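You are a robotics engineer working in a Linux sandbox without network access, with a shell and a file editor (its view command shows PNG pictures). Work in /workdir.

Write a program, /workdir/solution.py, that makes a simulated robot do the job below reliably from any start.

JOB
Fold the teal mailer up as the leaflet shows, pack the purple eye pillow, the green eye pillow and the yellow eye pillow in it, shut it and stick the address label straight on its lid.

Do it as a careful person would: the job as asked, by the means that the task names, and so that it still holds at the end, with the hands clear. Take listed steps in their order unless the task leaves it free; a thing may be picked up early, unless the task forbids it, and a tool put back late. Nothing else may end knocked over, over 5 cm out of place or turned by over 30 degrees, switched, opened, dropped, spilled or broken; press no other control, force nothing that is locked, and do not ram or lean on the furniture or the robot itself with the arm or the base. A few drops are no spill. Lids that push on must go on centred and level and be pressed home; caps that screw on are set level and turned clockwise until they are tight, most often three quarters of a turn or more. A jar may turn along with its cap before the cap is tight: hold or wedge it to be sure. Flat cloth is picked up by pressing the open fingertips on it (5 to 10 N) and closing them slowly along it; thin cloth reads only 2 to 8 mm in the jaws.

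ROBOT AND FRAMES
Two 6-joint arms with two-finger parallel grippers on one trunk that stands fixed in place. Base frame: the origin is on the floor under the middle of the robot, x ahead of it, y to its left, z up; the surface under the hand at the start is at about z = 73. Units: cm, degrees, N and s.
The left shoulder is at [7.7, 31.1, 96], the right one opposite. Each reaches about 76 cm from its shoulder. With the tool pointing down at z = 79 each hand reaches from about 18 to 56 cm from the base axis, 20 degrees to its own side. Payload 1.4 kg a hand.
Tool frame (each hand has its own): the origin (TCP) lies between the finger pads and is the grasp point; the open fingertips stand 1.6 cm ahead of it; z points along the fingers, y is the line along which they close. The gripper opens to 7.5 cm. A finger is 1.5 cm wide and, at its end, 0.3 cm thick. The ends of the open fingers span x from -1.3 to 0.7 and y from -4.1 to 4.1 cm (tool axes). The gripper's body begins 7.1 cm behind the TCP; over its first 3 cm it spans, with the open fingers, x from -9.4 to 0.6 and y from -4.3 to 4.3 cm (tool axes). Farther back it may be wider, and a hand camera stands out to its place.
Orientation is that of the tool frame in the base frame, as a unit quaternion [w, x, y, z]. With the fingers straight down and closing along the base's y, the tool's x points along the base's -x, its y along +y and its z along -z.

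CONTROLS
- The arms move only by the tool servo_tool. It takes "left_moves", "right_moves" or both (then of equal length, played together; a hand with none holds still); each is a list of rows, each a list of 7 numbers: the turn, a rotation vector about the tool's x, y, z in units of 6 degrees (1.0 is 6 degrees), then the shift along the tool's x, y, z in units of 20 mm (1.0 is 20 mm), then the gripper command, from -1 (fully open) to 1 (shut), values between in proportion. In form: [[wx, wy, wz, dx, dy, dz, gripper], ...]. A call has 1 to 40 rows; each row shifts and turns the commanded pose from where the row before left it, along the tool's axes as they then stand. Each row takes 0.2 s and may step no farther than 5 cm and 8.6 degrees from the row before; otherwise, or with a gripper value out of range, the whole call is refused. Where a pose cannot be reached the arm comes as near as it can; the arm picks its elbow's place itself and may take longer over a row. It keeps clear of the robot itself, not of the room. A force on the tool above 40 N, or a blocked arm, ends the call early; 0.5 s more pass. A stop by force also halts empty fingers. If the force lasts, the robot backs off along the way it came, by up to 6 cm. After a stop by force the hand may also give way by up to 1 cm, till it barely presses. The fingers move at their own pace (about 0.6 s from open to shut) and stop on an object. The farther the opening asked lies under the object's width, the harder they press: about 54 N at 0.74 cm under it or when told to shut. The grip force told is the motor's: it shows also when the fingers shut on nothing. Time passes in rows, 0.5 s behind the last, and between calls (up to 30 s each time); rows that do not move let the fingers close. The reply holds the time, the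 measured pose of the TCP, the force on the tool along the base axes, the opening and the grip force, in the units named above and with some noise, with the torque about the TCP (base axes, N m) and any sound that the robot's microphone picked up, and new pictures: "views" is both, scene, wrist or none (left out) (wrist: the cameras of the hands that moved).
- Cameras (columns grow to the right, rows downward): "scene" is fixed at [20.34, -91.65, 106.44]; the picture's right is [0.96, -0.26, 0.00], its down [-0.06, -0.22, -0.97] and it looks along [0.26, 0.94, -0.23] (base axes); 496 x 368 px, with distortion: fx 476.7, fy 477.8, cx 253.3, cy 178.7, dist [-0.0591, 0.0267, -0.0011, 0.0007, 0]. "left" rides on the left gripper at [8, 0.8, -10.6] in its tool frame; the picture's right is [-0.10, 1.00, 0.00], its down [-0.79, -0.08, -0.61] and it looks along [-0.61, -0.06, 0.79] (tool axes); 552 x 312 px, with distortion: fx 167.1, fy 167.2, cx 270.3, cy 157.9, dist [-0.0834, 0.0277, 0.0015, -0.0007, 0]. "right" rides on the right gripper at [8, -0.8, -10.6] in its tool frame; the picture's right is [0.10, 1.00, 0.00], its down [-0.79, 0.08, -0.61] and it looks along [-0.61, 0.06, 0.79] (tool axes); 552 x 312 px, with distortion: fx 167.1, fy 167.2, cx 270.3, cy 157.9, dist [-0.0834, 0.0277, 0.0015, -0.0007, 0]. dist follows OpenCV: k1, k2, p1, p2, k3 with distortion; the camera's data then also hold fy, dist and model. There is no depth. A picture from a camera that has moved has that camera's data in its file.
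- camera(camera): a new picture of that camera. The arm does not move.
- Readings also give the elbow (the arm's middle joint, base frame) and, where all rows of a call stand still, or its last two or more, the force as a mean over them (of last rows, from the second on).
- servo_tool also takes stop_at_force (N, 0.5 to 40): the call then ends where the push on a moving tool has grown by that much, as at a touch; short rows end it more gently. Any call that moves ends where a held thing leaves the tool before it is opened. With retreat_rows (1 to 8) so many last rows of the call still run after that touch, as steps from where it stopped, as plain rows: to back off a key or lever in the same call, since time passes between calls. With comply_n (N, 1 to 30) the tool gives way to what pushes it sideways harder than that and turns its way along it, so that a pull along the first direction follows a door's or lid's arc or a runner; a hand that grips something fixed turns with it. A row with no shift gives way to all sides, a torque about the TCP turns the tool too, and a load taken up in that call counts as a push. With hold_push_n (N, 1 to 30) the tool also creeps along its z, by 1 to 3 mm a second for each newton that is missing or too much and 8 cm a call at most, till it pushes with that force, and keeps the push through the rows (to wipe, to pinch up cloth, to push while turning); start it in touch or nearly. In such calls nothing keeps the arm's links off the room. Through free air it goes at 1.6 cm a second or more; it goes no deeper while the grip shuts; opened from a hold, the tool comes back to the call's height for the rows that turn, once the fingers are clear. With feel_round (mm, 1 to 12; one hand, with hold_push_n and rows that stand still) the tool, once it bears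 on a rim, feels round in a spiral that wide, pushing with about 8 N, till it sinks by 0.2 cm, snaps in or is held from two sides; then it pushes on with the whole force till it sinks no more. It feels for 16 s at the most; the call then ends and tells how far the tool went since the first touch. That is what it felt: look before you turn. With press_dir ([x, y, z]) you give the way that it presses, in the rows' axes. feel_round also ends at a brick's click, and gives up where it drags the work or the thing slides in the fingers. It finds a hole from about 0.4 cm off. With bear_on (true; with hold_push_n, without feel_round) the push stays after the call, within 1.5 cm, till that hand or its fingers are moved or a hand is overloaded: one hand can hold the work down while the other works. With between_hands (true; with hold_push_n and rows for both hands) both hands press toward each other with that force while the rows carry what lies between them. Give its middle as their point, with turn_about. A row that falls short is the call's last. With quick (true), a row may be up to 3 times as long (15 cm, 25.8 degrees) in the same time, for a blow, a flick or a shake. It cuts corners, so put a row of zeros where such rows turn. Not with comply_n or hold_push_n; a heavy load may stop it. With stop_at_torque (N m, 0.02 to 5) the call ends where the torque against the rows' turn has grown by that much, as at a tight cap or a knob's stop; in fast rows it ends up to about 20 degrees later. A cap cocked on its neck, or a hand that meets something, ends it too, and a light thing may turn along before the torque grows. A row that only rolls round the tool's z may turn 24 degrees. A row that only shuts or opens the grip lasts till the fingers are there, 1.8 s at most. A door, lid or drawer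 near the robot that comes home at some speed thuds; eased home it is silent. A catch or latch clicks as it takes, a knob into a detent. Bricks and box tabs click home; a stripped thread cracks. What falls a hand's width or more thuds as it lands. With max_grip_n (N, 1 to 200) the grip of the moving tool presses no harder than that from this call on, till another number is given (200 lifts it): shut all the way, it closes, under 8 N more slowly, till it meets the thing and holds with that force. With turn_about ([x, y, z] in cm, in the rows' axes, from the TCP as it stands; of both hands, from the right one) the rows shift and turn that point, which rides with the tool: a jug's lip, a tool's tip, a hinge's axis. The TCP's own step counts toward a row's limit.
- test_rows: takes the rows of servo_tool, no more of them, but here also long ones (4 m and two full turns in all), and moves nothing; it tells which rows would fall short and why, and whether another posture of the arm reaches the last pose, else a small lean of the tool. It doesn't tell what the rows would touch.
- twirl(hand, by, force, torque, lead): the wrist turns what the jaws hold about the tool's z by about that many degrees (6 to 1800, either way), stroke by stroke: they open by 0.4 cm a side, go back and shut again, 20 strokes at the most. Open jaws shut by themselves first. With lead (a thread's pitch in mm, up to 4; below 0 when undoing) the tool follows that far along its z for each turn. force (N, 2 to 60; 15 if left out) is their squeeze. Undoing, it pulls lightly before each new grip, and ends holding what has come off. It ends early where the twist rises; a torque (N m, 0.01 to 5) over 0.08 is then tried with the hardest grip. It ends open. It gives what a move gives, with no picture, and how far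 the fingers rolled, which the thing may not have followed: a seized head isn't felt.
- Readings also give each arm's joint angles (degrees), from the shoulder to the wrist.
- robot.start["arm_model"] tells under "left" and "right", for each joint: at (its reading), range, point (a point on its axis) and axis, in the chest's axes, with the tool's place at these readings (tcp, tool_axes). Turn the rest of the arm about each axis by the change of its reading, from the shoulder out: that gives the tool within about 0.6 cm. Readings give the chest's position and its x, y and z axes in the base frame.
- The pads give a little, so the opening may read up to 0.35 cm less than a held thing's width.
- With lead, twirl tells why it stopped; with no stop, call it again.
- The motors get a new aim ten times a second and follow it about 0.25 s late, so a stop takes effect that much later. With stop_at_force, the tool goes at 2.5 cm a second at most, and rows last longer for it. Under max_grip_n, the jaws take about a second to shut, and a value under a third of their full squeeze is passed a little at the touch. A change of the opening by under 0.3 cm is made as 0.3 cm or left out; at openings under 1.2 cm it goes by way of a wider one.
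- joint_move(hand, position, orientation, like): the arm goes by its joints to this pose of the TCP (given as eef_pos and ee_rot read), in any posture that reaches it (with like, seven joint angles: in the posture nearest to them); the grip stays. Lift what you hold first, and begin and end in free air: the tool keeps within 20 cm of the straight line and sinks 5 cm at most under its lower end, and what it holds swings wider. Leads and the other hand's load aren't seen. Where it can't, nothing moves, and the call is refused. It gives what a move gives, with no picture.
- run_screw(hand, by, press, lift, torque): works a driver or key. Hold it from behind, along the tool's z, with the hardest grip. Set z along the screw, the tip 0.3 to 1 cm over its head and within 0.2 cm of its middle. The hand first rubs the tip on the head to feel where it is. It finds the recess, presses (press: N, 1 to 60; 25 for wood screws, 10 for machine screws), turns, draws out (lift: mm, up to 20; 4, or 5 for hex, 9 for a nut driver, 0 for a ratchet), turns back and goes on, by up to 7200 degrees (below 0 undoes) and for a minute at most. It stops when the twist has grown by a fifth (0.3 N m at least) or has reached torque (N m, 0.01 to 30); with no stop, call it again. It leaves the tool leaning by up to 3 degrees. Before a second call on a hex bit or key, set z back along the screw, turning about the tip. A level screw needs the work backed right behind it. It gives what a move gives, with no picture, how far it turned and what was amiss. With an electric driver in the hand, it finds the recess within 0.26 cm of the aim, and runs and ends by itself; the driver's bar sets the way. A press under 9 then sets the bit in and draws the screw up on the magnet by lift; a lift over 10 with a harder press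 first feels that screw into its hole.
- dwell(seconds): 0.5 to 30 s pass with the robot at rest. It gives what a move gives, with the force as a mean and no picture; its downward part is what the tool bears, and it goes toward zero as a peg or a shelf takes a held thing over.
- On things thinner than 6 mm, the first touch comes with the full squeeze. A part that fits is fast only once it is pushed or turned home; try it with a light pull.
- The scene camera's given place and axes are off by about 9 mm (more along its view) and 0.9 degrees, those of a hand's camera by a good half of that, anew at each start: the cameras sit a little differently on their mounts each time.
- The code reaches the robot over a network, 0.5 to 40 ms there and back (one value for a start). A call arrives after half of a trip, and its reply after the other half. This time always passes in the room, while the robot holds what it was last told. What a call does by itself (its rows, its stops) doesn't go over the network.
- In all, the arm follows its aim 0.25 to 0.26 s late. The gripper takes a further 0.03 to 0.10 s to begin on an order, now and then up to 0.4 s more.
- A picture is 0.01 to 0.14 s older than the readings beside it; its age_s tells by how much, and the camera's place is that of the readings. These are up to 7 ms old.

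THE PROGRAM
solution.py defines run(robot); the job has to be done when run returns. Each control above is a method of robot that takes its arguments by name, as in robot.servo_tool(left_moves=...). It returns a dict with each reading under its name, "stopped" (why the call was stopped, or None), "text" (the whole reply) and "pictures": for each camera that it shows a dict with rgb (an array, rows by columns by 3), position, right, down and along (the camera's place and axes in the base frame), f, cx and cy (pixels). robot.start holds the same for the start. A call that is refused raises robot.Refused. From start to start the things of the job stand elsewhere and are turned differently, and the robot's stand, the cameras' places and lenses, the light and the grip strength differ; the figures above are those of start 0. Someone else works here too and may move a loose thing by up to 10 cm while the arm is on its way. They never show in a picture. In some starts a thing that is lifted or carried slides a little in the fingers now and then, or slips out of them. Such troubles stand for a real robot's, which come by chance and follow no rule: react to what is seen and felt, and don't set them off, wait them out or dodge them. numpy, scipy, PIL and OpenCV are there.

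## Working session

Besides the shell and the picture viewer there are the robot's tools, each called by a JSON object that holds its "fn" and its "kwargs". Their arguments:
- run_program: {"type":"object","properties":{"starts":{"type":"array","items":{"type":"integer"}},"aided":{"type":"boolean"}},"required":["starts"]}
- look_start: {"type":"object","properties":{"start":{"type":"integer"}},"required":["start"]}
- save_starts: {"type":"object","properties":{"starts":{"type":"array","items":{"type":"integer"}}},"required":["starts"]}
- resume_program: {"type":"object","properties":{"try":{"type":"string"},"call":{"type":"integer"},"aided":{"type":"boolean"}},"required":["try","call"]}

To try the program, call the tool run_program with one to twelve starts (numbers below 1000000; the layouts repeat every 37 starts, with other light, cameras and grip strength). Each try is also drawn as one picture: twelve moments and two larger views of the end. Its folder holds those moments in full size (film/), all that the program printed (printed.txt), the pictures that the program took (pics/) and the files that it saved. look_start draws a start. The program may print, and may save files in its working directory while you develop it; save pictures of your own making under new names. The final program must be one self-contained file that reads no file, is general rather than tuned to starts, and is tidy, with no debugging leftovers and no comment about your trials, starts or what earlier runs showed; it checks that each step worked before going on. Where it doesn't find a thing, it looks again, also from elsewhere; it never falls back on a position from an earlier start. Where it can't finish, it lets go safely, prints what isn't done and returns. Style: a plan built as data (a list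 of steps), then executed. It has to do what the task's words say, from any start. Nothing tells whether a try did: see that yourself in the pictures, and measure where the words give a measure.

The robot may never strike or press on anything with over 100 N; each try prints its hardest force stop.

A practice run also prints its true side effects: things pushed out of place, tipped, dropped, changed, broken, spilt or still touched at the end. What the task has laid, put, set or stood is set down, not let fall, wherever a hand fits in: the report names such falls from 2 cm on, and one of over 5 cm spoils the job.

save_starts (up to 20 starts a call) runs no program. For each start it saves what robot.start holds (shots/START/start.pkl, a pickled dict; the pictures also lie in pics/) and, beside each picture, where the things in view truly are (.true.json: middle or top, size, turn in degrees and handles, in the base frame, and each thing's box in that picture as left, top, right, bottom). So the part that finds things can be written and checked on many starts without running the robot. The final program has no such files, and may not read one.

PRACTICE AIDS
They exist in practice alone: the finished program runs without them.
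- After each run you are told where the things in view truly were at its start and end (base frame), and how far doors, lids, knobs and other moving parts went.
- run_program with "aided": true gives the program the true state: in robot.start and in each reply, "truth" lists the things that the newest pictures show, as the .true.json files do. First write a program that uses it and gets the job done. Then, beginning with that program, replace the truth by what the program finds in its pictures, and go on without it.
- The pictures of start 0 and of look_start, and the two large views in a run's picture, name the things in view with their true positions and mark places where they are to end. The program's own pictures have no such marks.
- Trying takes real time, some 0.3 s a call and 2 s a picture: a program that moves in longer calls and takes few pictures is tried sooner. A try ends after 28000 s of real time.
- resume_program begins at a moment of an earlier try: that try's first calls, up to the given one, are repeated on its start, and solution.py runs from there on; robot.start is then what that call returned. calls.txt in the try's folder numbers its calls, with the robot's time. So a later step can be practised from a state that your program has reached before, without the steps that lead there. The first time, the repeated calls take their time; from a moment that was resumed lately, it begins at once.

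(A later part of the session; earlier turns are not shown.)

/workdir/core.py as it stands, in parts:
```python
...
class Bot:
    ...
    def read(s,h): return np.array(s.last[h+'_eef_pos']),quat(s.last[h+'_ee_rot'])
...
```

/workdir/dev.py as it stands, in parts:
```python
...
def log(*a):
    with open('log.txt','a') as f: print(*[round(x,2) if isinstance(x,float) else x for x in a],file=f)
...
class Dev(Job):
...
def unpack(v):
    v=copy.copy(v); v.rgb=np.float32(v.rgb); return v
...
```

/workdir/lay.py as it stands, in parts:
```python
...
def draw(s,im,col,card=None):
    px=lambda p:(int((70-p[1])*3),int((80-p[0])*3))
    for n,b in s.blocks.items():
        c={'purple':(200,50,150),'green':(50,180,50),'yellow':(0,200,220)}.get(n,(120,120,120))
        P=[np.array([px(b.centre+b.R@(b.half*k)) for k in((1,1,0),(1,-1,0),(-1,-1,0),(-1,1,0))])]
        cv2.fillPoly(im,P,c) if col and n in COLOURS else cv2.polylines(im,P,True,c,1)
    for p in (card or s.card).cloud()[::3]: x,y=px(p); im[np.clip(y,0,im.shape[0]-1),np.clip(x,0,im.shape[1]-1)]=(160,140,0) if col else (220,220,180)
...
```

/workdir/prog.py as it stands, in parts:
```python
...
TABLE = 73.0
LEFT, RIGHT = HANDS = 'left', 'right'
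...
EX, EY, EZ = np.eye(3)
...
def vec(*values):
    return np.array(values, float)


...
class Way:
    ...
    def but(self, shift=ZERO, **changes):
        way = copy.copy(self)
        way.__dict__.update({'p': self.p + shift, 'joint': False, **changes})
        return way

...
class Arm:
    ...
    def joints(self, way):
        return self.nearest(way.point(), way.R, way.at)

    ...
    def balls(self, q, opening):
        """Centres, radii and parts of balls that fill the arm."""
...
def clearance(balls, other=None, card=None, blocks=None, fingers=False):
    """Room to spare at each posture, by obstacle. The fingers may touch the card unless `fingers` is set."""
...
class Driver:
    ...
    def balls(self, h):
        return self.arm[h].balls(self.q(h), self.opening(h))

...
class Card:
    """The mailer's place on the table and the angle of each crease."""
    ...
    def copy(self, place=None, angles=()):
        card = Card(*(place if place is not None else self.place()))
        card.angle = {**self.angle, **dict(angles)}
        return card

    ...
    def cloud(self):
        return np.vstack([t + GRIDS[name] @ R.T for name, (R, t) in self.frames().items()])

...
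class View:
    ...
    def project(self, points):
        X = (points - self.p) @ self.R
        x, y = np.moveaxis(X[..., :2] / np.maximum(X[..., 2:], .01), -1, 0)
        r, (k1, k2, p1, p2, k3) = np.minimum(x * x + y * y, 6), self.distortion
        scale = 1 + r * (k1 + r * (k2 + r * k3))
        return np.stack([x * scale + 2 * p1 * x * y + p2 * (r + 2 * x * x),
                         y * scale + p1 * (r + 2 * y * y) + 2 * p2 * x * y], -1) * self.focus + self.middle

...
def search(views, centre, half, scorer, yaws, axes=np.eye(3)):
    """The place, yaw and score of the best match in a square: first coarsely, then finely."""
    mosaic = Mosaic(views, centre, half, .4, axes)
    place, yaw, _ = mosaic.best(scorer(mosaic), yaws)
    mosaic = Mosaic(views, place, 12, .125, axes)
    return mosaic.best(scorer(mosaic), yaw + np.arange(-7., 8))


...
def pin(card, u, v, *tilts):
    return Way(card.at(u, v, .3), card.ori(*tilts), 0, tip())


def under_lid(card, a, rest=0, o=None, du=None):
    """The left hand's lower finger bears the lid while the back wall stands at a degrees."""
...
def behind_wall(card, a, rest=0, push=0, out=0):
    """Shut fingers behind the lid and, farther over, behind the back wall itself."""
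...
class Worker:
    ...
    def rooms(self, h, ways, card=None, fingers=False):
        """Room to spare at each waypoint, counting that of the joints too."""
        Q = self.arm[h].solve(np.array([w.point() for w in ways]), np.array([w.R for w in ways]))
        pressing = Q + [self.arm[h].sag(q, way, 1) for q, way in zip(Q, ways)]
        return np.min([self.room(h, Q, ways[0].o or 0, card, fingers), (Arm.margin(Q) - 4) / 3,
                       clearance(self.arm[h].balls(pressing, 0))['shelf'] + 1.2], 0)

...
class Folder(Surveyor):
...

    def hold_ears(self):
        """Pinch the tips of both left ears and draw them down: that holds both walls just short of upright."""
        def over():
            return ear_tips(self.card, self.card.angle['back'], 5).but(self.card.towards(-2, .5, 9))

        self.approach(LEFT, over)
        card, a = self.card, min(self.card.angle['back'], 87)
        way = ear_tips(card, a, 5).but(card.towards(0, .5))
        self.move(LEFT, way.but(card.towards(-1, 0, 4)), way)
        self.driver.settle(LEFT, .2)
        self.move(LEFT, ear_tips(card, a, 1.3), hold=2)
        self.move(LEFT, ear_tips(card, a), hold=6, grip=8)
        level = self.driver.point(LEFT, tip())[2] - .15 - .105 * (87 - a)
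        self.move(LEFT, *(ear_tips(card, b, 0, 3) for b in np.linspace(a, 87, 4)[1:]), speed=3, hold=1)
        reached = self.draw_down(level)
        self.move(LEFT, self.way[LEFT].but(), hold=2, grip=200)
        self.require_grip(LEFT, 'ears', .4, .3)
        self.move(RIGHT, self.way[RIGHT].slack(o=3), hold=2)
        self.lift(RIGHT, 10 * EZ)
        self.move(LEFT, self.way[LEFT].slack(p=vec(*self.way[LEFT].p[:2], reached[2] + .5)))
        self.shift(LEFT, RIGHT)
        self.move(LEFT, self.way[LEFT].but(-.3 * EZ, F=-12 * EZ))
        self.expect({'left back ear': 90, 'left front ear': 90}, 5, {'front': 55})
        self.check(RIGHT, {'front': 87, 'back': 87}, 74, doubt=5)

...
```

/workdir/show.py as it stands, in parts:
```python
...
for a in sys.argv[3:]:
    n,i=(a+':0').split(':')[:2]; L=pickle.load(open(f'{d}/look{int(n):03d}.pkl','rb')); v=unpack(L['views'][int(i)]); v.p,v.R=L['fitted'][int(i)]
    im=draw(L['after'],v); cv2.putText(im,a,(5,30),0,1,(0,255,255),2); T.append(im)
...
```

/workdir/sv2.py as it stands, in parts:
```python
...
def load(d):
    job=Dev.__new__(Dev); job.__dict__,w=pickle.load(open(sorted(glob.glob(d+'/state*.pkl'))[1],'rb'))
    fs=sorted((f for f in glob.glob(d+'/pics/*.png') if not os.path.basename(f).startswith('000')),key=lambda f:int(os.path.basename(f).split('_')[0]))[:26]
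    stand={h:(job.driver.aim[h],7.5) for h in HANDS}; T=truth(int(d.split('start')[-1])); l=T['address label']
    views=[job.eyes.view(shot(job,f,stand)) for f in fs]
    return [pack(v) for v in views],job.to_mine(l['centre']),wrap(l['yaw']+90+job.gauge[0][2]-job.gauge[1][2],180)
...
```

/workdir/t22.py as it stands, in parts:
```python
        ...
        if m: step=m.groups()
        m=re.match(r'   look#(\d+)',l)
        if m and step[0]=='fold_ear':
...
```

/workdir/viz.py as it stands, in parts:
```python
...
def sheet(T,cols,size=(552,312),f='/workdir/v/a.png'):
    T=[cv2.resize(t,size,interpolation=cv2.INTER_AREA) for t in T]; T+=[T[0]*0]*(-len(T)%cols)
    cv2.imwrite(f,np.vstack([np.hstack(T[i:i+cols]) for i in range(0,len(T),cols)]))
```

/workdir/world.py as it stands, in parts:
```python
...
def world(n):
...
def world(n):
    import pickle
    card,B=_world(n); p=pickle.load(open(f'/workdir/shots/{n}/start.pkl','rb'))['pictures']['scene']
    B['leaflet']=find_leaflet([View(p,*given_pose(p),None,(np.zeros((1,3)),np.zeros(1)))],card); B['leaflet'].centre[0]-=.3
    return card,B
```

View /workdir/v/a.png

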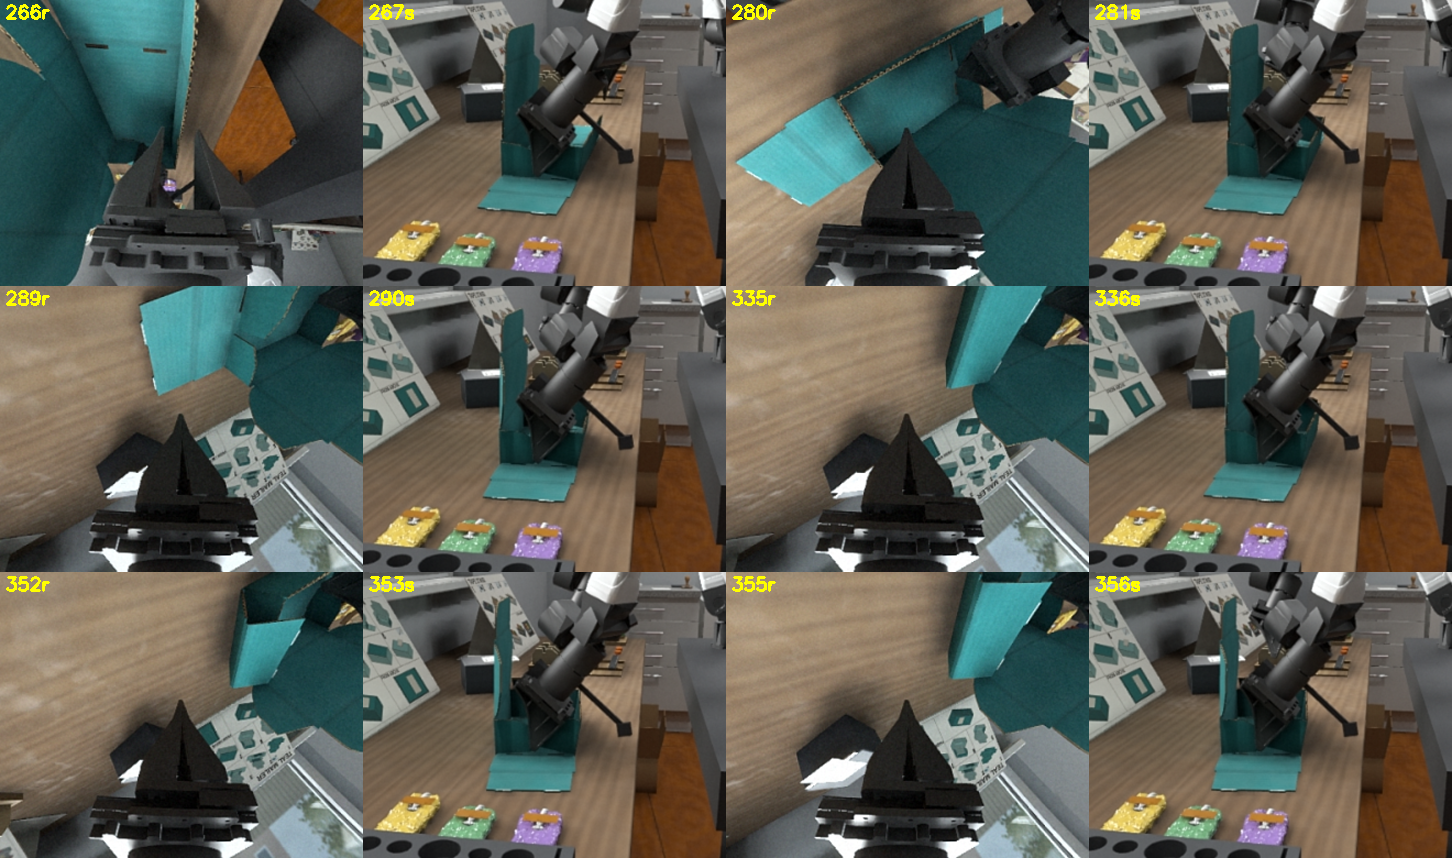

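```bash
cd /workdir; python3 refit.py 137_204 138_204 261 244,back=80 250 253 266,back=88 269 273 276 280 286 289 335,right_outer=47,right_top=40,right_inner=60; python3 refit.py 137_210 138_210 266 243,back=80 246 262,back=88 265 269 272 276; cat > bk.py <<'EOF'
from dev import *
for f in sorted(glob.glob('/workdir/runs/1[23]*_start*/log.txt')):
    t=open(f).read()
    if ' hold_ears' not in t or 'lock_side right' not in t: continue
    seg=t[t.index(' hold_ears'):]; seg=seg[:seg.index('lock_side right')+700] if 'lock_side right' in seg else seg
    seg=seg.split('rolled')[0]; out=[]
    for n in re.findall(r'look#(\d+)',seg):
        try: L=pickle.load(open(f[:-7]+f'look{int(n):03d}.pkl','rb'))
        except Exception: continue
        a=L['true'][1]
        if 'back' in a: out.append(f"{a['back']:.1f}/{L['after'].angle['back']-a['back']:+.1f}")
    rolled=re.search(r'rolled.*(Rt=\d+ Ri=\d+)',t)
    if out: print(f.split('/')[-2].replace('_start','_'),' '.join(out),rolled and rolled[1])
EOF
python3 bk.py | tail -50
```

```text
244 276 62 [40.7 -2.4 -5.3] front=85 back=72 Lfe=90 Lbe=89 Lw=12 Rfe=84 Rbe=149
250 280 58 [40.4 -2.2 -3.8] front=86 back=72 Lfe=92 Lbe=89 Lw=18 Rfe=84 Rbe=151
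253 322 56 [40.4 -2.3 -3.5] front=99 back=72 Lfe=93 Lbe=90 Lw=18 Rfe=86 Rbe=151
266 215 50 [40.5 -2.2 -2.2] front=81 back=90 lid=4 Lfe=94 Lbe=90 Lw=17 Rfe=86 Rbe=152
269 226 30 [40.4 -1.9 -2.2] front=75 back=90 lid=4 Lfe=93 Lbe=92 Lt=-4 Lw=17 Rfe=86 Rbe=152
273 216 32 [40.6 -1.8 -1.2] front=69 back=91 Lfe=93 Lbe=91 Lt=-4 Lw=19 Rfe=86 Rbe=152
276 226 24 [40.6 -1.6 -1.3] front=65 back=91 Lfe=92 Lbe=95 Lw=16 Rfe=82 Rbe=154 Ri=3
280 279 15 [40.5 -1.9 -1.7] front=75 back=90 tuck=3 Lfe=93 Lbe=94 Lo=3 Lt=-4 Lw=19 Rfe=83 Rbe=155
286 239 46 [41.4 -1.1  3.6] front=79 back=90 Lfe=94 Lbe=97 Lo=4 Lt=-5 Lw=18 Rfe=82 Rbe=165 Rt=-3
289 245 39 [41.4 -1.   3.2] front=78 back=91 Lfe=95 Lbe=99 Lo=5 Lt=-6 Lw=19 Rfe=84 Rbe=165 Rt=-4
335 270 12 [40.9 -1.3 -0.4] front=71 back=90 Lfe=95 Lbe=95 Lo=4 Lt=-5 Lw=19 Rfe=84 Rbe=165 Ro=51 Rt=46 Ri=66
243 247 46 [40.1 -6.7 -1.9] front=83 back=76 tuck=4 Lfe=86 Lbe=87 Lt=3 Lw=10 Rfe=81 Rbe=-15
246 265 30 [40.  -6.7 -1.8] front=81 back=75 tuck=4 Lfe=84 Lbe=87 Lw=13 Rfe=82 Rbe=-15
262 237 22 [39.4  2.1 -0.5] front=84 back=94 Lfe=87 Lbe=89 Lw=13 Rfe=86 Rbe=-15
265 308 6 [39.4  2.2 -0.5] front=85 back=93 tuck=4 Lfe=87 Lbe=92 Lw=12 Rfe=86 Rbe=-15
269 232 21 [39.4  2.4 -0.4] front=85 back=92 Lfe=89 Lbe=93 Lt=4 Lw=20 Rfe=84 Rbe=49
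272 280 9 [39.5  2.3 -0.4] front=86 back=92 Lfe=88 Lbe=92 Lw=16 Rfe=86 Rbe=50
276 330 18 [39.4  2.2 -0.4] front=87 back=92 Lfe=88 Lbe=94 Lt=4 Lw=14 Rfe=83 Rbe=47
124_15 89.6/+3.1 89.6/+4.1 88.8/+1.1 88.8/-0.7 88.3/-1.0 88.2/+1.8 Rt=42 Ri=87
124_18 92.0/+0.8 92.0/+0.9 92.0/+0.8 92.0/+0.3 91.8/+1.4 91.8/+1.3 Rt=66 Ri=69
124_19 92.0/+0.7 92.0/+0.7 92.0/+0.5 91.8/+1.5 91.8/+1.4 Rt=68 Ri=71
124_21 90.4/+0.2 90.4/-0.3 90.4/-0.5 90.2/+0.6 90.2/+0.1 Rt=95 Ri=41
124_22 88.2/-0.8 87.9/-0.6 86.3/-0.3 86.3/+1.5 89.0/-0.4 89.0/-0.4 Rt=18 Ri=83
124_24 90.1/+2.3 90.0/+2.3 90.0/+1.3 90.0/+0.0 89.8/+1.3 89.8/+1.3 Rt=97 Ri=42
124_25 91.9/+2.3 92.0/+1.9 92.0/+2.5 91.8/+0.4 91.8/+0.4 Rt=71 Ri=71
124_28 92.0/+1.0 92.0/+0.5 92.0/+0.6 92.0/-0.0 91.8/+0.6 91.9/+0.7 Rt=95 Ri=45
124_29 92.0/+0.7 92.0/+0.4 92.0/-0.7 91.8/+0.1 Rt=58 Ri=78
124_31 92.0/+0.1 91.9/+0.0 91.9/-0.0 91.8/+0.5 91.8/+0.6 Rt=97 Ri=37
124_90 92.0/-1.1 92.0/-1.1 92.0/-0.7 92.0/-1.3 91.8/+0.9 91.8/+0.8 Rt=67 Ri=71
124_94 92.0/+1.5 92.0/+0.8 92.0/+0.9 91.8/+0.5 91.8/-0.0 Rt=90 Ri=51
128_18 87.3/+1.2 87.3/+1.7 87.3/+1.2 87.4/+0.8 87.5/+0.8 87.5/+0.5 Rt=99 Ri=37
129_29 83.8/+5.6 83.8/+5.7 83.9/+4.2 83.9/+2.5 92.0/-1.2 92.1/-1.4 92.1/-1.5 None
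131_29 84.8/+1.7 84.8/+0.9 84.9/+0.4 84.9/-0.2 85.0/-0.3 Rt=92 Ri=48
134_112 86.3/+0.2 86.4/+0.2 86.4/+0.2 86.4/-0.1 86.5/-0.9 86.6/+0.7 86.6/+0.5 Rt=99 Ri=38
134_119 88.8/+1.5 88.8/+1.4 88.9/+1.6 88.9/+1.1 89.0/+1.6 Rt=99 Ri=35
134_126 86.8/+1.7 86.9/+0.3 86.9/+0.5 86.9/+0.1 86.9/+0.9 87.1/+0.2 Rt=99 Ri=38
134_130 87.2/+0.1 87.2/-0.0 87.3/-0.1 87.3/-0.6 87.4/-0.2 87.4/-0.3 87.4/-0.7 Rt=99 Ri=39
134_131 87.5/+0.3 87.6/+0.4 87.6/+0.1 87.6/+0.6 87.8/-0.7 Rt=99 Ri=35
134_133 90.6/+2.0 90.6/+1.3 90.7/+0.7 90.7/+0.2 90.7/+0.2 90.9/+1.2 90.9/+1.0 Rt=99 Ri=41
134_139 88.7/+0.0 88.7/-0.4 88.8/-0.4 88.8/-0.3 89.0/+0.8 89.0/+0.9 Rt=99 Ri=43
134_142 86.5/-0.1 86.6/-1.1 86.7/-1.1 86.7/-1.1 86.8/-1.1 86.8/-0.7 86.9/-0.8 86.9/-0.7 86.9/-1.0 87.1/-0.6 87.1/-0.4 Rt=99 Ri=43
134_32 85.1/+1.7 85.1/+1.4 85.1/+1.0 85.1/+0.8 85.2/+0.3 Rt=94 Ri=46
134_34 85.1/-0.5 85.1/+0.5 85.2/+0.4 85.2/-0.1 85.2/-0.3 85.2/+0.3 85.3/-0.3 85.3/+0.1 85.3/-0.3 85.4/+1.0 85.4/+1.3 Rt=94 Ri=46
134_35 87.7/+0.6 87.8/-0.6 87.8/-0.4 87.8/-1.3 87.9/-0.4 87.9/-0.3 87.9/-0.2 87.9/-0.6 88.0/-0.4 88.8/-0.1 88.8/-0.5 88.8/-0.8 88.9/-0.8 88.9/-0.9 Rt=99 Ri=40
134_36 86.9/+1.3 86.9/-0.8 87.0/-1.2 87.0/-1.4 87.2/-1.6 87.2/-2.2 Rt=100 Ri=35
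138_204 89.2/-0.1 89.2/+0.7 89.2/+0.8 89.2/+0.5 89.4/+0.3 89.4/+0.4 Rt=100 Ri=39
138_210 86.8/+1.6 86.8/+0.6 86.8/+0.1 86.8/-0.0 86.9/+0.1 86.9/+0.1 Rt=99 Ri=40
```

```bash
cd /workdir; cat > bk.py <<'EOF'
from dev import *
for f in sorted(glob.glob('/workdir/runs/13[148]_start*/log.txt')):
    t=open(f).read()
    if ' hold_ears' not in t or 'lock_side right' not in t: continue
    seg=t[t.index('fold_ear left front'):]; seg=seg[:seg.index('fold_ear right back')]; out=[]
    for n in re.findall(r'look#(\d+)',seg):
        L=pickle.load(open(f[:-7]+f'look{int(n):03d}.pkl','rb')); a=L['true'][1]
        out.append(f"{a.get('back',0):.1f}/{L['after'].angle['back']:.1f}(l{a.get('lid',-99):.0f}/{L['after'].angle['lid']:.0f})")
    print(f.split('/')[-2].replace('_start','_'),' '.join(out[-4:]).replace('l-99',''),'front',a.get('front'))
EOF
python3 bk.py | tail -50; grep -n "def crease" -A6 src/3_card.py; sed -n 1,75p src/3_card.py
```

```text
65:def crease(angle, length, rest=0):
66-    """The moment, in N cm, that holds a crease of this length at this angle."""
67-    return length / 42 * np.clip(angle - rest, 0, .33 * angle + 10.7)
68-
69-
70-class Card:
71-    """The mailer's place on the table and the angle of each crease."""
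# ---------------------------------------------------------------- the mailer

def card_panels():
    """Parent, a point of the crease, the direction away from it and the outline of each panel of the flat card.

    The origin is the middle of the base; u runs from its front to its back and v to the left.
    """
    def mirrored(half):
        return half + [(u, -v) for u, v in half[::-1]]

    panels = {'base': (None, None, None, mirrored([(-6.65, 10.8), (6.65, 10.8)])),
              'front': ('base', (-6.65, 0), (-1, 0), mirrored([(-6.65, 10.45), (-13.12, 10.45)])),
              'back': ('base', (6.65, 0), (1, 0), mirrored([(6.65, 10.45), (13.16, 10.45)])),
              'lid': ('back', (13.16, 0), (1, 0), mirrored([(13.16, 9.7), (26.1, 9.7)])),
              'tuck': ('lid', (26.1, 0), (1, 0), mirrored([(26.1, 9.3), (30.3, 9.1), (31.28, 8.67), (31.88, 7.6)]))}
    ear = [(6.9, 10.5), (6.9, 16.1), (7.3, 16.52), (11.3, 16.52), (12.78, 14.1), (12.92, 10.5)]
    wing = [(13.3, 9.7), (14.3, 11.88), (16.5, 13.82), (18.7, 15.04), (23.3, 15.04), (25.2, 9.7)]
    for h, k in SIDE.items():
        for name, parent, v, outline in (
                ('front ear', 'front', 10.5, [(-u, v) for u, v in ear]), ('back ear', 'back', 10.5, ear),
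                ('outer', 'base', 10.8, [(-6.7, 10.8), (-6.7, 17.33), (6.7, 17.33), (6.7, 10.8)]),
                ('top', f'{h} outer', 17.33, [(-6.43, 17.33), (-6.43, 18.01), (6.43, 18.01), (6.43, 17.33)]),
                ('inner', f'{h} top', 18.01, [(-6.43, 18.01), (-6.18, 24.27), (6.18, 24.27), (6.43, 18.01)]),
                ('wing', 'lid', 9.7, wing)):
            panels[f'{h} {name}'] = parent, (0, k * v), (0, k), [(u, k * v) for u, v in outline]
    return panels


def outline_samples():
    """Points along the panels' edges: their panel, place, outward direction and the crease that they lie on."""
    samples = []
    for i, (name, (_, _, _, outline)) in enumerate(PANELS.items()):
        outline = vec(*outline)
        for a, b in zip(outline, np.roll(outline, -1, 0)):
            length, along = norm(b - a), unit(b - a)
            out = vec(along[1], -along[0]) * np.sign((a - outline.mean(0)) @ vec(along[1], -along[0]))
            on = [j for j, (other, (parent, point, away, _)) in enumerate(PANELS.items())
                  if parent and name in (parent, other) and abs(out @ away) > .99 and abs((a - point) @ away) < .2]
            for t in np.linspace(.4, length - .4, int(length / .7)) if length > 1.2 else ():
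                u, v = a + t * along
                notch_or_tab = u < -13 and abs(v) < 1.4 or abs(v) > 24 and 2.1 < abs(u) < 5
                if not notch_or_tab:
                    samples.append((i, (u, v, 0), (*out, 0), on[0] if on else -1))
    return [np.array(column) for column in zip(*samples)]


def panel_grid(outline):
    outline = np.float32(outline)
    us, vs = (np.linspace(a, b, int((b - a) / .7) + 2) for a, b in zip(outline.min(0), outline.max(0)))
    return vec(*[(u, v, 0) for u in us for v in vs if cv2.pointPolygonTest(outline, (float(u), float(v)), True) > -.1])


def ancestors(name):
    return [name] + ancestors(PANELS[name][0]) if name else []


PANELS = card_panels()
NAMES = list(PANELS)
CORNERS = vec(*[[(*o[min(i, len(o) - 1)], 0) for i in range(8)] for *_, o in PANELS.values()])
CARRIES = np.array([[hinge in ancestors(name) for hinge in NAMES] for name in NAMES])
GRIDS = {name: panel_grid(panel[3]) for name, panel in PANELS.items()}
EDGE_PANEL, EDGE_POINT, EDGE_OUT, EDGE_CREASE = outline_samples()


def crease(angle, length, rest=0):
    """The moment, in N cm, that holds a crease of this length at this angle."""
    return length / 42 * np.clip(angle - rest, 0, .33 * angle + 10.7)


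class Card:
    """The mailer's place on the table and the angle of each crease."""

    def __init__(self, x, y, yaw):
        self.centre, self.yaw = vec(x, y, TABLE), yaw
        self.angle = dict.fromkeys(PANELS, 0.)Traceback (most recent call last):
  File "/workdir/bk.py", line 5, in <module>
    seg=t[t.index('fold_ear left front'):]; seg=seg[:seg.index('fold_ear right back')]; out=[]
          ~~~~~~~^^^^^^^^^^^^^^^^^^^^^^^
ValueError: substring not found
```

```bash
cd /workdir; sed -i 's/13\[148\]/13[48]/' bk.py; python3 bk.py; grep -n "note#\|look#" runs/128_start18/log.txt | head -12 | cut -c1-200;  grep -n "note#\|look#" runs/131_start29/log.txt | head -12 | cut -c1-200; ls runs | grep "^12[5-9]\|^13[0-3]" | tr '\n' ' '
```

```text
134_112 0.0/71.4(/-1) 0.0/74.4(/-1) 0.0/74.5(/1) 86.3/86.5(/1) front 86.0
134_119 0.0/75.8(/0) 0.0/77.2(/1) 0.0/76.5(/2) 88.8/90.3(/0) front 86.1
134_126 0.0/72.2(/-0) 0.0/75.3(/1) 0.0/76.2(/0) 86.8/88.5(/-1) front 86.3
134_130 0.0/71.9(/1) 0.0/74.7(/0) 0.0/75.4(/-0) 87.2/87.3(/1) front 86.3
134_131 0.0/71.6(/1) 0.0/74.0(/2) 0.0/74.8(/1) 87.5/87.8(/2) front 85.6
134_133 0.0/67.2(/-2) 0.0/79.9(/-1) 0.0/79.9(/-2) 90.6/92.6(/-2) front 86.3
134_139 0.0/71.5(/3) 0.0/73.7(/3) 0.0/73.7(/3) 88.7/88.7(/3) front 85.9
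134_142 0.0/75.0(/0) 0.0/76.5(/1) 0.0/76.8(/0) 86.5/86.4(/1) front 87.3
134_32 0.0/72.6(/0) 0.0/85.5(/2) 0.0/86.4(/1) 0.0/86.8(/0) front 86.3
134_34 0.0/74.4(/-1) 0.0/75.1(/1) 0.0/75.7(/0) 85.1/84.6(/2) front 86.2
134_35 0.0/73.6(/0) 0.0/72.7(/1) 0.0/73.7(/0) 87.7/88.3(/1) front 86.5
134_36 0.0/72.7(/4) 0.0/76.3(/4) 0.0/76.6(/3) 86.9/88.2(/2) front 85.8
138_204 0.0/72.1(/-1) 0.0/75.5(/-0) 0.0/75.9(/-0) 89.2/89.1(/1) front 86.7
138_210 0.0/73.6(/1) 0.0/73.0(/3) 0.0/73.9(/1) 86.8/88.4(/-1) front 85.7
3:   look#0 l  299/5 [40.5  1.4 -0.4] err [-0.1 -0.2 -0.2]  front=86 Lfe=87(83) Lbe=84 Lw=10 Rbe=-13 
6:   look#2 r  305/14 [39.4 10.2  0.1] err [-0.1 -0.1  0.3]  front=86 back=87 Lfe=89 Lbe=89 Lw=10 Rbe=-13 
7:   look#4 r  283/17 [39.3 10.2 -0.6] err [-0.  -0.1  0.6]  front=86 back=87 Lfe=90 Lbe=90 Rbe=91(95) 
9:   look#6 r  332/23 [39.3 10.3 -0.6] err [-0.1 -0.1  0.5]  front=86 back=87 Lfe=90 Lbe=90 Lw=10 
10:   look#8 r  359/18 [39.4 10.  -0.1] err [-0.  -0.3  0.1]  front=87 back=87 Lfe=89 Lbe=89 Lw=10 Rfe=90 Rbe=90(94) 
13:   look#10 r  338/21 [39.9 10.   2.5] err [-0.1  0.   0.7]  front=87 back=88 Lfe=87 Lbe=88(92) Lw=10 
14:   look#12 r  330/20 [39.9 10.   2.6] err [-0.1 -0.   0.7]  front=87 back=88 Lfe=87 Lbe=88(92) Lw=10 
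15:   note#14 rolled [40.4 10.5  2.8] 0 Ro=90 Rt=99 Ri=37
20:   note#16 latched [40.8 10.8  4.8] 0 front=87 Ro=90 Rt=93 Ri=88 Rw=-5
25:   note#18 seated [40.6 10.3  3.8] 0 front=87 back=88 Lw=10 Ro=90 Rt=92 Ri=88 Rw=-5
28:   note#20 end [40.6 10.3  3.8] 0 front=87 back=88 Lw=10 Ro=90 Rt=92 Ri=88 Rw=-5
3:   look#0 l  245/18 [40.3 -4.3 -4.8] err [ 0.  -0.1 -0.9]  front=86 Lfe=85 Lbe=80 Lw=13 
4:   look#2 r  281/26 [39.3  0.2  0. ] err [-0.  -0.1 -0.1]  front=86 back=85 Lfe=88 Lbe=89(92) Lw=13 
7:   look#4 r  323/20 [39.2  0.3  0.1] err [-0.1 -0.  -0. ]  front=86 back=85 Lfe=88 Lbe=88(95) Lw=13 Rbe=-13 
8:   look#6 r  267/32 [39.3  0.3  0.2] err [-0.  -0.   0.1]  front=86 back=85 Lfe=88 Lbe=88(95) Rbe=89(93) 
10:   look#8 r  350/26 [39.3  0.3  0.1] err [-0.  -0.1  0. ]  front=86 back=85 Lfe=88 Lbe=88(95) Lw=13 
11:   look#10 r  325/32 [39.3  0.2  0.2] err [-0.  -0.2  0.1]  front=86 Lfe=88 Lbe=88(95) Lw=13 Rfe=88 Rbe=88(93) 
14:   look#12 r  269/12 [39.6  0.2  2.1] err [ 0. -0. -0.]  front=86 back=85 Lfe=87 Lbe=88(95) Lw=13 
15:   note#14 rolled [39.8  0.5  3.1] 0 Ro=90 Rt=92 Ri=48
20:   note#16 latched [39.9  0.4  3.1] 0 Ro=90 Rt=86 Ri=94
25:   note#18 seated [40.   0.3  3.1] 0 front=87 back=88 Lfe=85 Ro=90 Rt=86 Ri=94
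28:   note#20 end [40.   0.3  3.1] 0 front=87 back=88 Ro=90 Rt=86 Ri=93
125_start18 126_start29 127_start18 128_start18 129_start29 130_start29 131_start29 132_start19 133_start31 
```

```bash
cd /workdir; grep -n "def surroundings" -B2 -A16 src/6_things.py; grep -n "def find_leaflet" -A22 src/6_things.py; cat > edge.py <<'EOF'
from dev import *; from viz import *
T=[]
for d,n,k in (('138_start208',28,30),('138_start201',29,15),('138_start204',78,25),('138_start210',78,20)):
    L=pickle.load(open(f'runs/{d}/look{n:03d}.pkl','rb')); v=unpack(L['views'][-1]); v.p,v.R=L['fitted'][-1]
    im=draw(L['after'],v); s=im.shape[1]/v.rgb.shape[1]
    job=Dev.__new__(Dev); job.__dict__,_=pickle.load(open(sorted(glob.glob(f'runs/{d}/state*.pkl'))[2],'rb'))
    print(d,{k:b.centre.round(1).tolist() for k,b in job.blocks.items() if k in('foam','leaflet')})
    for x,c in ((k,(0,0,255)),(k-2,(0,255,0)),(k+2,(255,0,0))):
        px=v.project(vec(*[(x,y,73) for y in range(-40,41,4)])); px=px[0] if isinstance(px,tuple) else px
        for p in px: cv2.circle(im,tuple((p[:2]*s).astype(int).tolist()),2,c,-1)
    T.append(im)
sheet(T,2,(690,510))
EOF
python3 edge.py; grep -h "sites" runs/13[48]*/log.txt | cut -c1-120; cat dry2.py | head -40
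```

```text
127-
128-
129:def surroundings(label, foam):
130-    """What must not be touched: the label and its feeder, and the goods beyond the foam and to the left of it."""
131-    x, y, _ = foam.centre
132-    return {'label': label, 'feeder': feeder_under(label), 'foam': foam,
133-            'goods': Block((x + 35, y + 10.7, TABLE + 5), 0, (40, 30, 10), .3),
134-            'gift tray': Block((x, y + 20, TABLE + 4), 0, (32, 30, 8), .5)}
135-
136-
116:def find_leaflet(views, card):
117-    """The leaflet that stands beyond the card, by its foot: there the table gives way to paler, cooler paper."""
118-    far = card.cloud()[:, 0].max()
119-    mosaic = Mosaic(views, (far + 4, -2, TABLE), 14, .25)
120-    mosaic.seen &= tealness(np.exp(mosaic.light)) < .1
121-    paper, middle = mosaic.light.mean(-1) / 3 - sum(mosaic.chroma()), len(mosaic.points) // 2
122-    (beyond, seen), (before, seen_too) = (mosaic.mean(paper, 0, (1, 26), (x, 0)) for x in (.6, -.6))
123-    xs, step = mosaic.points[:, middle, 0], ((beyond - before) * (np.minimum(seen, seen_too) > .2))[:, middle]
124-    step[(xs < far - .5) | (xs > far + 10)] = 0
125-    foot = xs[np.argmax(step > .85 * step.max())] if step.max() > .06 else far + 1
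126-    return Block((foot + 10, -2, TABLE + 10), 0, (20, 44, 20), 0)
127-
128-
129-def surroundings(label, foam):
130-    """What must not be touched: the label and its feeder, and the goods beyond the foam and to the left of it."""
131-    x, y, _ = foam.centre
132-    return {'label': label, 'feeder': feeder_under(label), 'foam': foam,
133-            'goods': Block((x + 35, y + 10.7, TABLE + 5), 0, (40, 30, 10), .3),
134-            'gift tray': Block((x, y + 20, TABLE + 4), 0, (32, 30, 8), .5)}
135-
136-
138_start208 {'foam': [45.2, 37.2, 75.3], 'leaflet': [89.7, -2.0, 83.0]}
138_start201 {'foam': [29.6, 42.4, 75.3], 'leaflet': [74.3, -2.0, 83.0]}
138_start204 {'foam': [40.4, 47.6, 75.3], 'leaflet': [83.7, -2.0, 83.0]}
138_start210 {'foam': [34.4, 43.2, 75.3], 'leaflet': [79.0, -2.0, 83.0]}
[52] t=79 0.1 choose_sites
   sites {'flat': [37.0, 0.0, 0.0], 'front': [41.0, 0.0, 0.0], 'right': [39.5, 8.0, 0.0], 'left': [41.0, 0.0, 0.0], 'pac
[52] t=79 0.1 choose_sites
   sites {'flat': [31.0, 8.0, 8.0], 'front': [41.0, 2.0, 0.0], 'right': [39.5, 12.0, 0.0], 'left': [41.0, 0.0, 0.0], 'pa
[52] t=77 0.1 choose_sites
   sites {'flat': [37.0, 0.0, 0.0], 'front': [41.0, 0.0, 0.0], 'right': [41.0, 8.0, 0.0], 'left': [41.0, 0.0, 0.0], 'pac
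[52] t=77 0.1 choose_sites
   sites {'flat': [37.0, -2.0, 0.0], 'front': [41.0, -2.0, 0.0], 'right': [41.0, -2.0, 0.0], 'left': [41.0, -2.0, 0.0], 
[52] t=80 0.1 choose_sites
   sites {'flat': [31.0, 0.0, 0.0], 'front': [39.5, 4.0, 0.0], 'right': [39.5, 12.0, -8.0], 'left': [41.0, 0.0, 0.0], 'p
[52] t=80 0.1 choose_sites
   sites {'flat': [31.0, -10.0, 8.0], 'front': [41.0, -8.0, 0.0], 'right': [39.5, 0.0, 0.0], 'left': [41.0, -8.0, 0.0], 
[52] t=77 0.1 choose_sites
   sites {'flat': [35.5, -2.0, 0.0], 'front': [41.0, -8.0, 0.0], 'right': [41.0, -6.0, 0.0], 'left': [41.0, -6.0, 0.0], 
[52] t=80 0.1 choose_sites
   sites {'flat': [37.0, 0.0, 0.0], 'front': [41.0, 0.0, 0.0], 'right': [41.0, 0.0, 0.0], 'left': [41.0, 0.0, 0.0], 'pac
[52] t=81 0.1 choose_sites
   sites {'flat': [35.5, 0.0, 0.0], 'front': [41.0, 0.0, 0.0], 'right': [39.5, 6.0, -8.0], 'left': [39.5, 6.0, -8.0], 'p
[52] t=78 0.1 choose_sites
   sites {'flat': [37.0, -2.0, 0.0], 'front': [41.0, -2.0, 0.0], 'right': [41.0, -2.0, 0.0], 'left': [41.0, -2.0, 0.0], 
[52] t=78 0.1 choose_sites
   sites {'flat': [37.0, 0.0, 0.0], 'front': [41.0, 0.0, 0.0], 'right': [41.0, 0.0, 0.0], 'left': [41.0, 0.0, 0.0], 'pac
[52] t=78 0.1 choose_sites
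   sites {'flat': [34.0, -4.0, 8.0], 'front': [41.0, -4.0, 0.0], 'right': [41.0, 4.0, 0.0], 'left': [41.0, -4.0, 0.0], '
[52] t=79 0.1 choose_sites
   sites {'flat': [31.0, -4.0, 0.0], 'front': [41.0, -8.0, 0.0], 'right': [39.5, 0.0, 0.0], 'left': [41.0, -8.0, 0.0], '
[52] t=79 0.1 choose_sites
   sites {'flat': [37.0, -2.0, 0.0], 'front': [41.0, -2.0, 0.0], 'right': [41.0, -2.0, 0.0], 'left': [41.0, -2.0, 0.0], 
[52] t=79 0.1 choose_sites
   sites {'flat': [34.0, -6.0, 8.0], 'front': [41.0, -12.0, 0.0], 'right': [39.5, -8.0, 0.0], 'left': [41.0, -12.0, 0.0]
[52] t=77 0.1 choose_sites
   sites {'flat': [34.0, -6.0, 8.0], 'front': [41.0, -6.0, 0.0], 'right': [39.5, 2.0, 0.0], 'left': [41.0, -6.0, 0.0], '
"""Kinematic dry run over layouts."""
import dev; from dev import *; from dry import Mock; from world import world
class Dry(Job):
    extra=False; tag=''
    def survey(s):
        s.blocks={'things': Block((45, 0, TABLE + 3), 0, (60, 140, 10), 0)}; s.home(*HANDS); s.card,s.blocks=world(s.driver.robot.r.n); s.bad={}
        leg=s.driver.leg; s.driver.q=lambda h:s.driver.aim[h]
        def watch(h,end,q_end,rows):
            q0=s.driver.aim[h]; out=leg(h,end,q_end,rows); arm=s.arm[h]; Q=np.array([arm.inverse(p,R) for p,R,o in out]); g=OTHER[h]
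            room=clearance(arm.balls(Q if end.joint else q_end[None],end.o),s.arm[g].balls(s.driver.aim[g],s.way[g].o),None,{n:b for n,b in s.blocks.items() if n not in COLOURS or 'pack' not in s.tag and 'clear' not in s.tag})
            room={k:v.min()+{'table':1.1,'arm':1,'shelf':.5,'label':1}.get(k,.7) for k,v in room.items()}; room['turn']=2-arm.miss(q_end,end)[1]
            room.update({'card-'+n:b.distance(s.card.cloud()).min() for n,b in s.blocks.items()})
            for k,v in room.items():
                if v<0: key=(s.tag,h[0],k); s.bad[key]=min(s.bad.get(key,0),round(v,1))
            return out
        s.driver.leg=watch
    def look(s,*h,**k): s.driver.robot.r.pics+=len(h)+1; return True
    def gap(s,h,e): return e
    def choose_sites(s): super().choose_sites(); s.acts.append(' '.join('%d,%d,%d'%tuple(s.sites[k]) for k in ('flat','front',RIGHT,LEFT)))
    def lower_lid(s): s.card.angle["lid"]=56; w=s.way[RIGHT]; s.move(RIGHT,w.turned(s.card.at(6.65,0,6.66),rot(s.card.towards(0,-1),26))); s.card.angle["lid"]=74
    def locked(s,h): s.lk=not getattr(s,"lk",True); return s.lk or sys._getframe(1).f_code.co_name=="lock_side"
    def see_pillow(s,c): return True
    def see_label(s): return True
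    def choose(s,h,make,*c,**k):
        r=super().choose(h,make,*c,**k)
        if c[-1][-1]==-135: s.acts.append(str(r))
        return r
    def see_hold(s): super().see_hold(); return True
    def views(s,*c): return []
    def check_label(s): s.watch(on_lid(s.card,0),s.card.axes())
    def transfer(s,c,spots,st):
        p=s.blocks[c]; ok=super().transfer(c,spots,st)
        if ok and st>20: s.acts.append(f'{p.centre[:2].round().astype(int)}>{s.blocks[c].centre[:2].round().astype(int)}{s.blocks[c].yaw}')
        return ok
    def drag(s,c): s.acts.append('drag%s'%s.blocks[c].centre[:2].round().astype(int)); super().drag(c)
    def route(s,h,*a):
        v=super().route(h,*a)
        if prog.LAST[1]>.5 and hasattr(s,'bad'): s.bad[s.tag,h[0],'route']=-round(prog.LAST[1],1)
        return v
prog.find_label=lambda *a,**k:None
```

View /workdir/v/a.png

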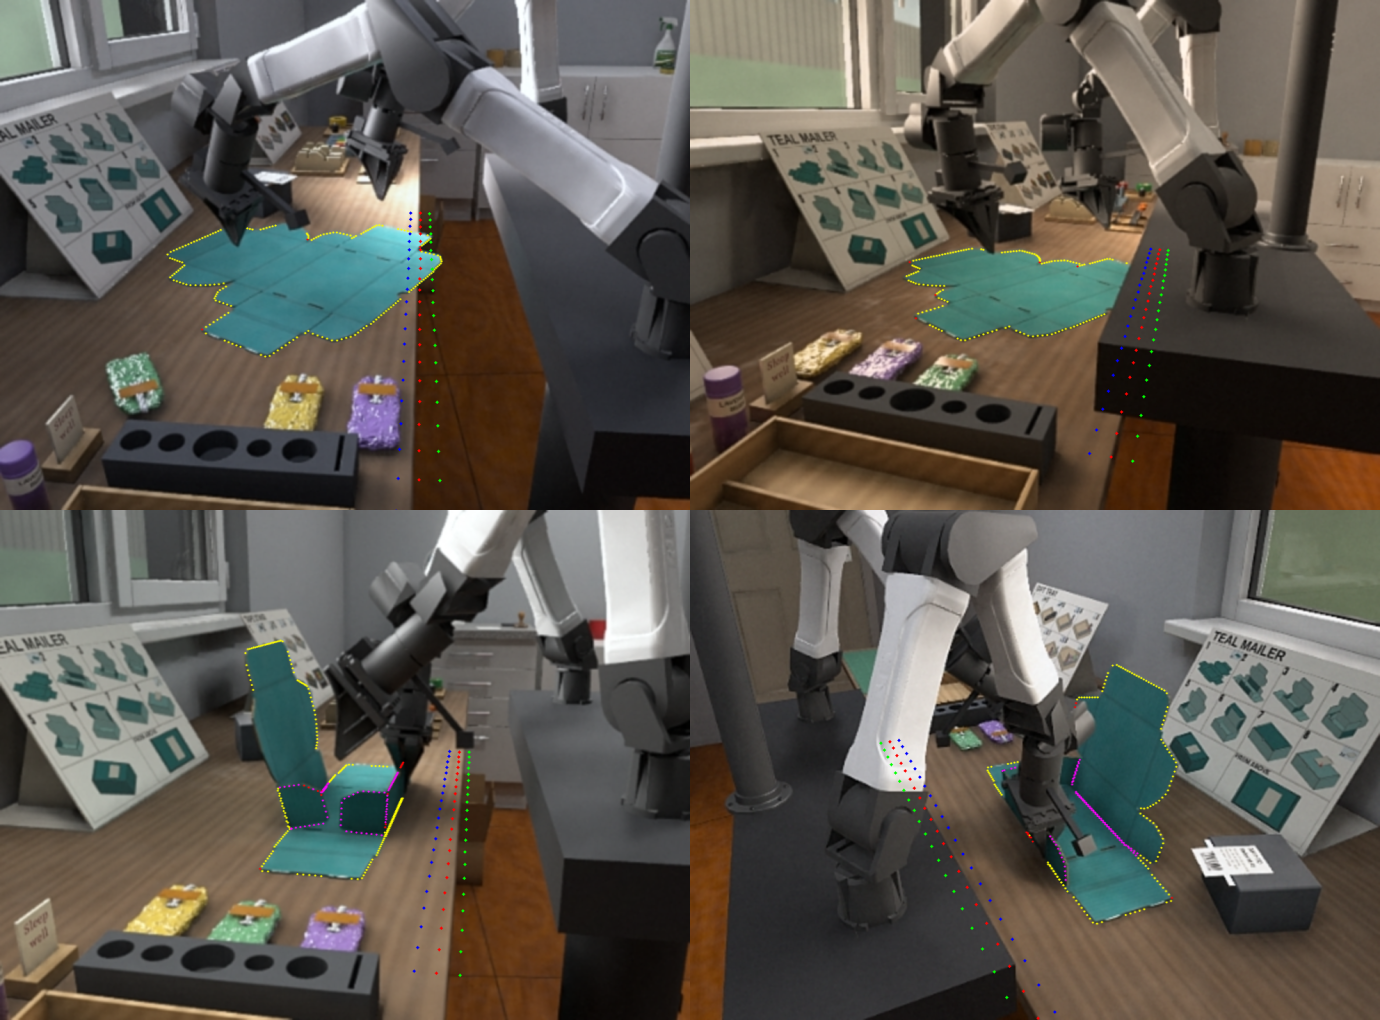

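```bash
cd /workdir; cat > pins.py <<'EOF'
from dev import *
job=Dev.__new__(Dev); job.__dict__,_=pickle.load(open('runs/138_start201/state0107.pkl','rb'))
for site in ((31.5,-3.7,-3),(31,0,0),(29.7,0,-3),(31,8,8),(31,-10,8),(30,-10,0),(34,-6,8),(37,0,0)):
    c=Card(*site); out=[]
    for u,v,t in ((-3.5,-9.2,(-12,-50)),(-5.1,-9,(-12,-50)),(-3.5,-12.2,(-12,-50)),(-3.5,-12.2,(-5,-45)),(-3,-12.2,(-12,-42)),(-5.2,-14.8,(5,-35))):
        ways=[pin(c,u,v,*t,roll).but(F=-20*EZ) for roll in (0,5,10,15,20)]
        out.append(' '.join('%.1f'%r for r in job.rooms(RIGHT,ways)))
    print(site,' | '.join(out))
# room between the right hand and the lid / the left hand while the lid goes over
c=Card(37,0,0)
for u,v,t in ((-3.5,-9.2,(-12,-50)),(-5.1,-9,(-12,-50)),(-3.5,-12.2,(-12,-50)),(-3.5,-12.2,(-5,-45)),(-3,-12.2,(-12,-42)),(-2,-12.2,(-12,-50)),(-5.2,-14.8,(5,-35)),(-4,-14.8,(5,-35)),(-3,-15.4,(5,-35))):
    out=[]
    for roll in (0,20):
        B=job.arm[RIGHT].balls(job.arm[RIGHT].joints(pin(c,u,v,*t,roll)),0); top=146 if v>-14 else 156
        P=np.vstack([c.copy(angles={'back':a}).cloud() for a in range(100,top+1,2)]); P=P[P[:,2]>TABLE+1]
        L=[job.arm[LEFT].balls(job.arm[LEFT].joints(under_lid(c,a) if v>-14 else behind_wall(c,a)),2) for a in (110,130,top)]
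        out.append('%.1f/%.1f'%((cKDTree(P).query(B[0])[0]-B[1]).min(),min(clearance(l,B)['arm'] for l in L)))
    print(u,v,t,out)
EOF
python3 pins.py; python3 -c "
from dev import *; from world import world
for n in range(37):
    c,b=world(n); print(n,round(b['foam'].centre[0]),round(b['foam'].centre[1]),end=' | ')
"
```

```text
(31.5, -3.7, -3) -3.6 -3.5 -2.7 -1.8 -0.8 | -3.6 -3.6 -3.6 -3.4 -2.4 | -3.6 -3.6 -2.9 -1.9 -1.0 | -3.1 -2.3 -1.4 -0.5 0.5 | -3.6 -3.2 -2.5 -1.6 -0.7 | -2.5 -1.9 -1.1 -0.3 0.6
(31, 0, 0) -3.6 -3.1 -2.4 -1.7 -0.2 | -3.6 -3.6 -3.6 -2.8 -1.8 | -3.6 -3.1 -2.4 -1.2 -0.2 | -2.5 -1.7 -0.8 0.2 1.2 | -3.4 -2.6 -2.4 -1.3 -0.0 | -1.9 -1.1 -0.3 0.5 1.4
(29.7, 0, -3) -3.6 -3.6 -3.6 -3.6 -2.6 | -3.6 -3.6 -3.6 -3.6 -3.6 | -3.6 -3.6 -3.6 -3.6 -2.8 | -3.6 -3.6 -3.2 -2.3 -1.3 | -3.6 -3.6 -3.6 -3.4 -2.5 | -3.1 -3.1 -2.8 -2.0 -1.2
(31, 8, 8) -2.4 -2.2 -0.9 0.6 1.4 | -2.8 -2.4 -2.4 -1.0 0.6 | -2.4 -1.4 -0.0 1.4 1.4 | -0.6 0.8 2.2 2.4 2.4 | -2.4 -1.3 -0.0 1.4 2.8 | 1.4 2.3 3.1 3.3 3.3
(31, -10, 8) -1.2 -0.3 0.7 1.4 1.0 | -2.8 -1.9 -0.9 0.1 1.2 | -0.8 0.1 0.9 0.1 -0.6 | 0.6 1.5 0.8 0.2 -0.3 | -0.4 0.4 1.3 2.3 1.6 | 1.4 1.8 1.5 1.2 1.1
(30, -10, 0) -3.6 -3.6 -3.2 -2.2 -1.2 | -3.6 -3.6 -3.6 -3.6 -2.8 | -3.6 -3.6 -3.2 -2.2 -1.2 | -3.5 -2.7 -1.8 -0.8 0.2 | -3.6 -3.6 -2.8 -2.0 -1.0 | -2.8 -2.1 -1.3 -0.5 0.4
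(34, -6, 8) 1.4 1.4 1.4 1.4 1.4 | 0.2 1.1 1.4 1.4 1.4 | 1.4 1.4 0.5 -0.4 -0.9 | 2.0 1.3 0.9 0.8 1.1 | 2.4 2.8 2.8 2.5 2.2 | 2.0 1.9 2.0 2.4 2.9
(37, 0, 0) 0.1 1.3 1.4 1.4 1.4 | -1.4 -0.3 1.0 1.4 1.4 | 0.6 1.4 1.4 1.4 1.4 | 2.4 2.4 2.4 2.4 2.4 | 0.7 1.8 2.8 2.8 2.8 | 3.3 3.3 3.3 3.3 3.3
-3.5 -9.2 (-12, -50) ['-1.4/16.3', '-1.4/16.3']
-5.1 -9 (-12, -50) ['-1.3/16.2', '-1.3/16.2']
-3.5 -12.2 (-12, -50) ['1.2/19.2', '0.6/19.2']
-3.5 -12.2 (-5, -45) ['0.4/19.3', '-0.5/19.2']
-3 -12.2 (-12, -42) ['-0.1/19.2', '-0.9/19.2']
-2 -12.2 (-12, -50) ['1.0/19.2', '-0.0/19.2']
-5.2 -14.8 (5, -35) ['1.0/17.0', '-0.8/14.2']
-4 -14.8 (5, -35) ['1.1/17.0', '-0.8/14.4']
-3 -15.4 (5, -35) ['1.7/17.6', '0.1/15.1']
0 37 43 | 1 42 58 | 2 37 48 | 3 37 43 | 4 42 53 | 5 37 53 | 6 47 48 | 7 37 53 | 8 32 58 | 9 42 48 | 10 42 53 | 11 37 53 | 12 42 38 | 13 37 43 | 14 42 48 | 15 42 53 | 16 32 43 | 17 32 43 | 18 42 53 | 19 42 48 | 20 32 53 | 21 42 53 | 22 32 43 | 23 47 38 | 24 42 48 | 25 37 43 | 26 42 38 | 27 37 58 | 28 42 43 | 29 37 43 | 30 37 53 | 31 42 48 | 32 37 58 | 33 42 58 | 34 42 43 | 35 42 53 | 36 37 48 | 
```

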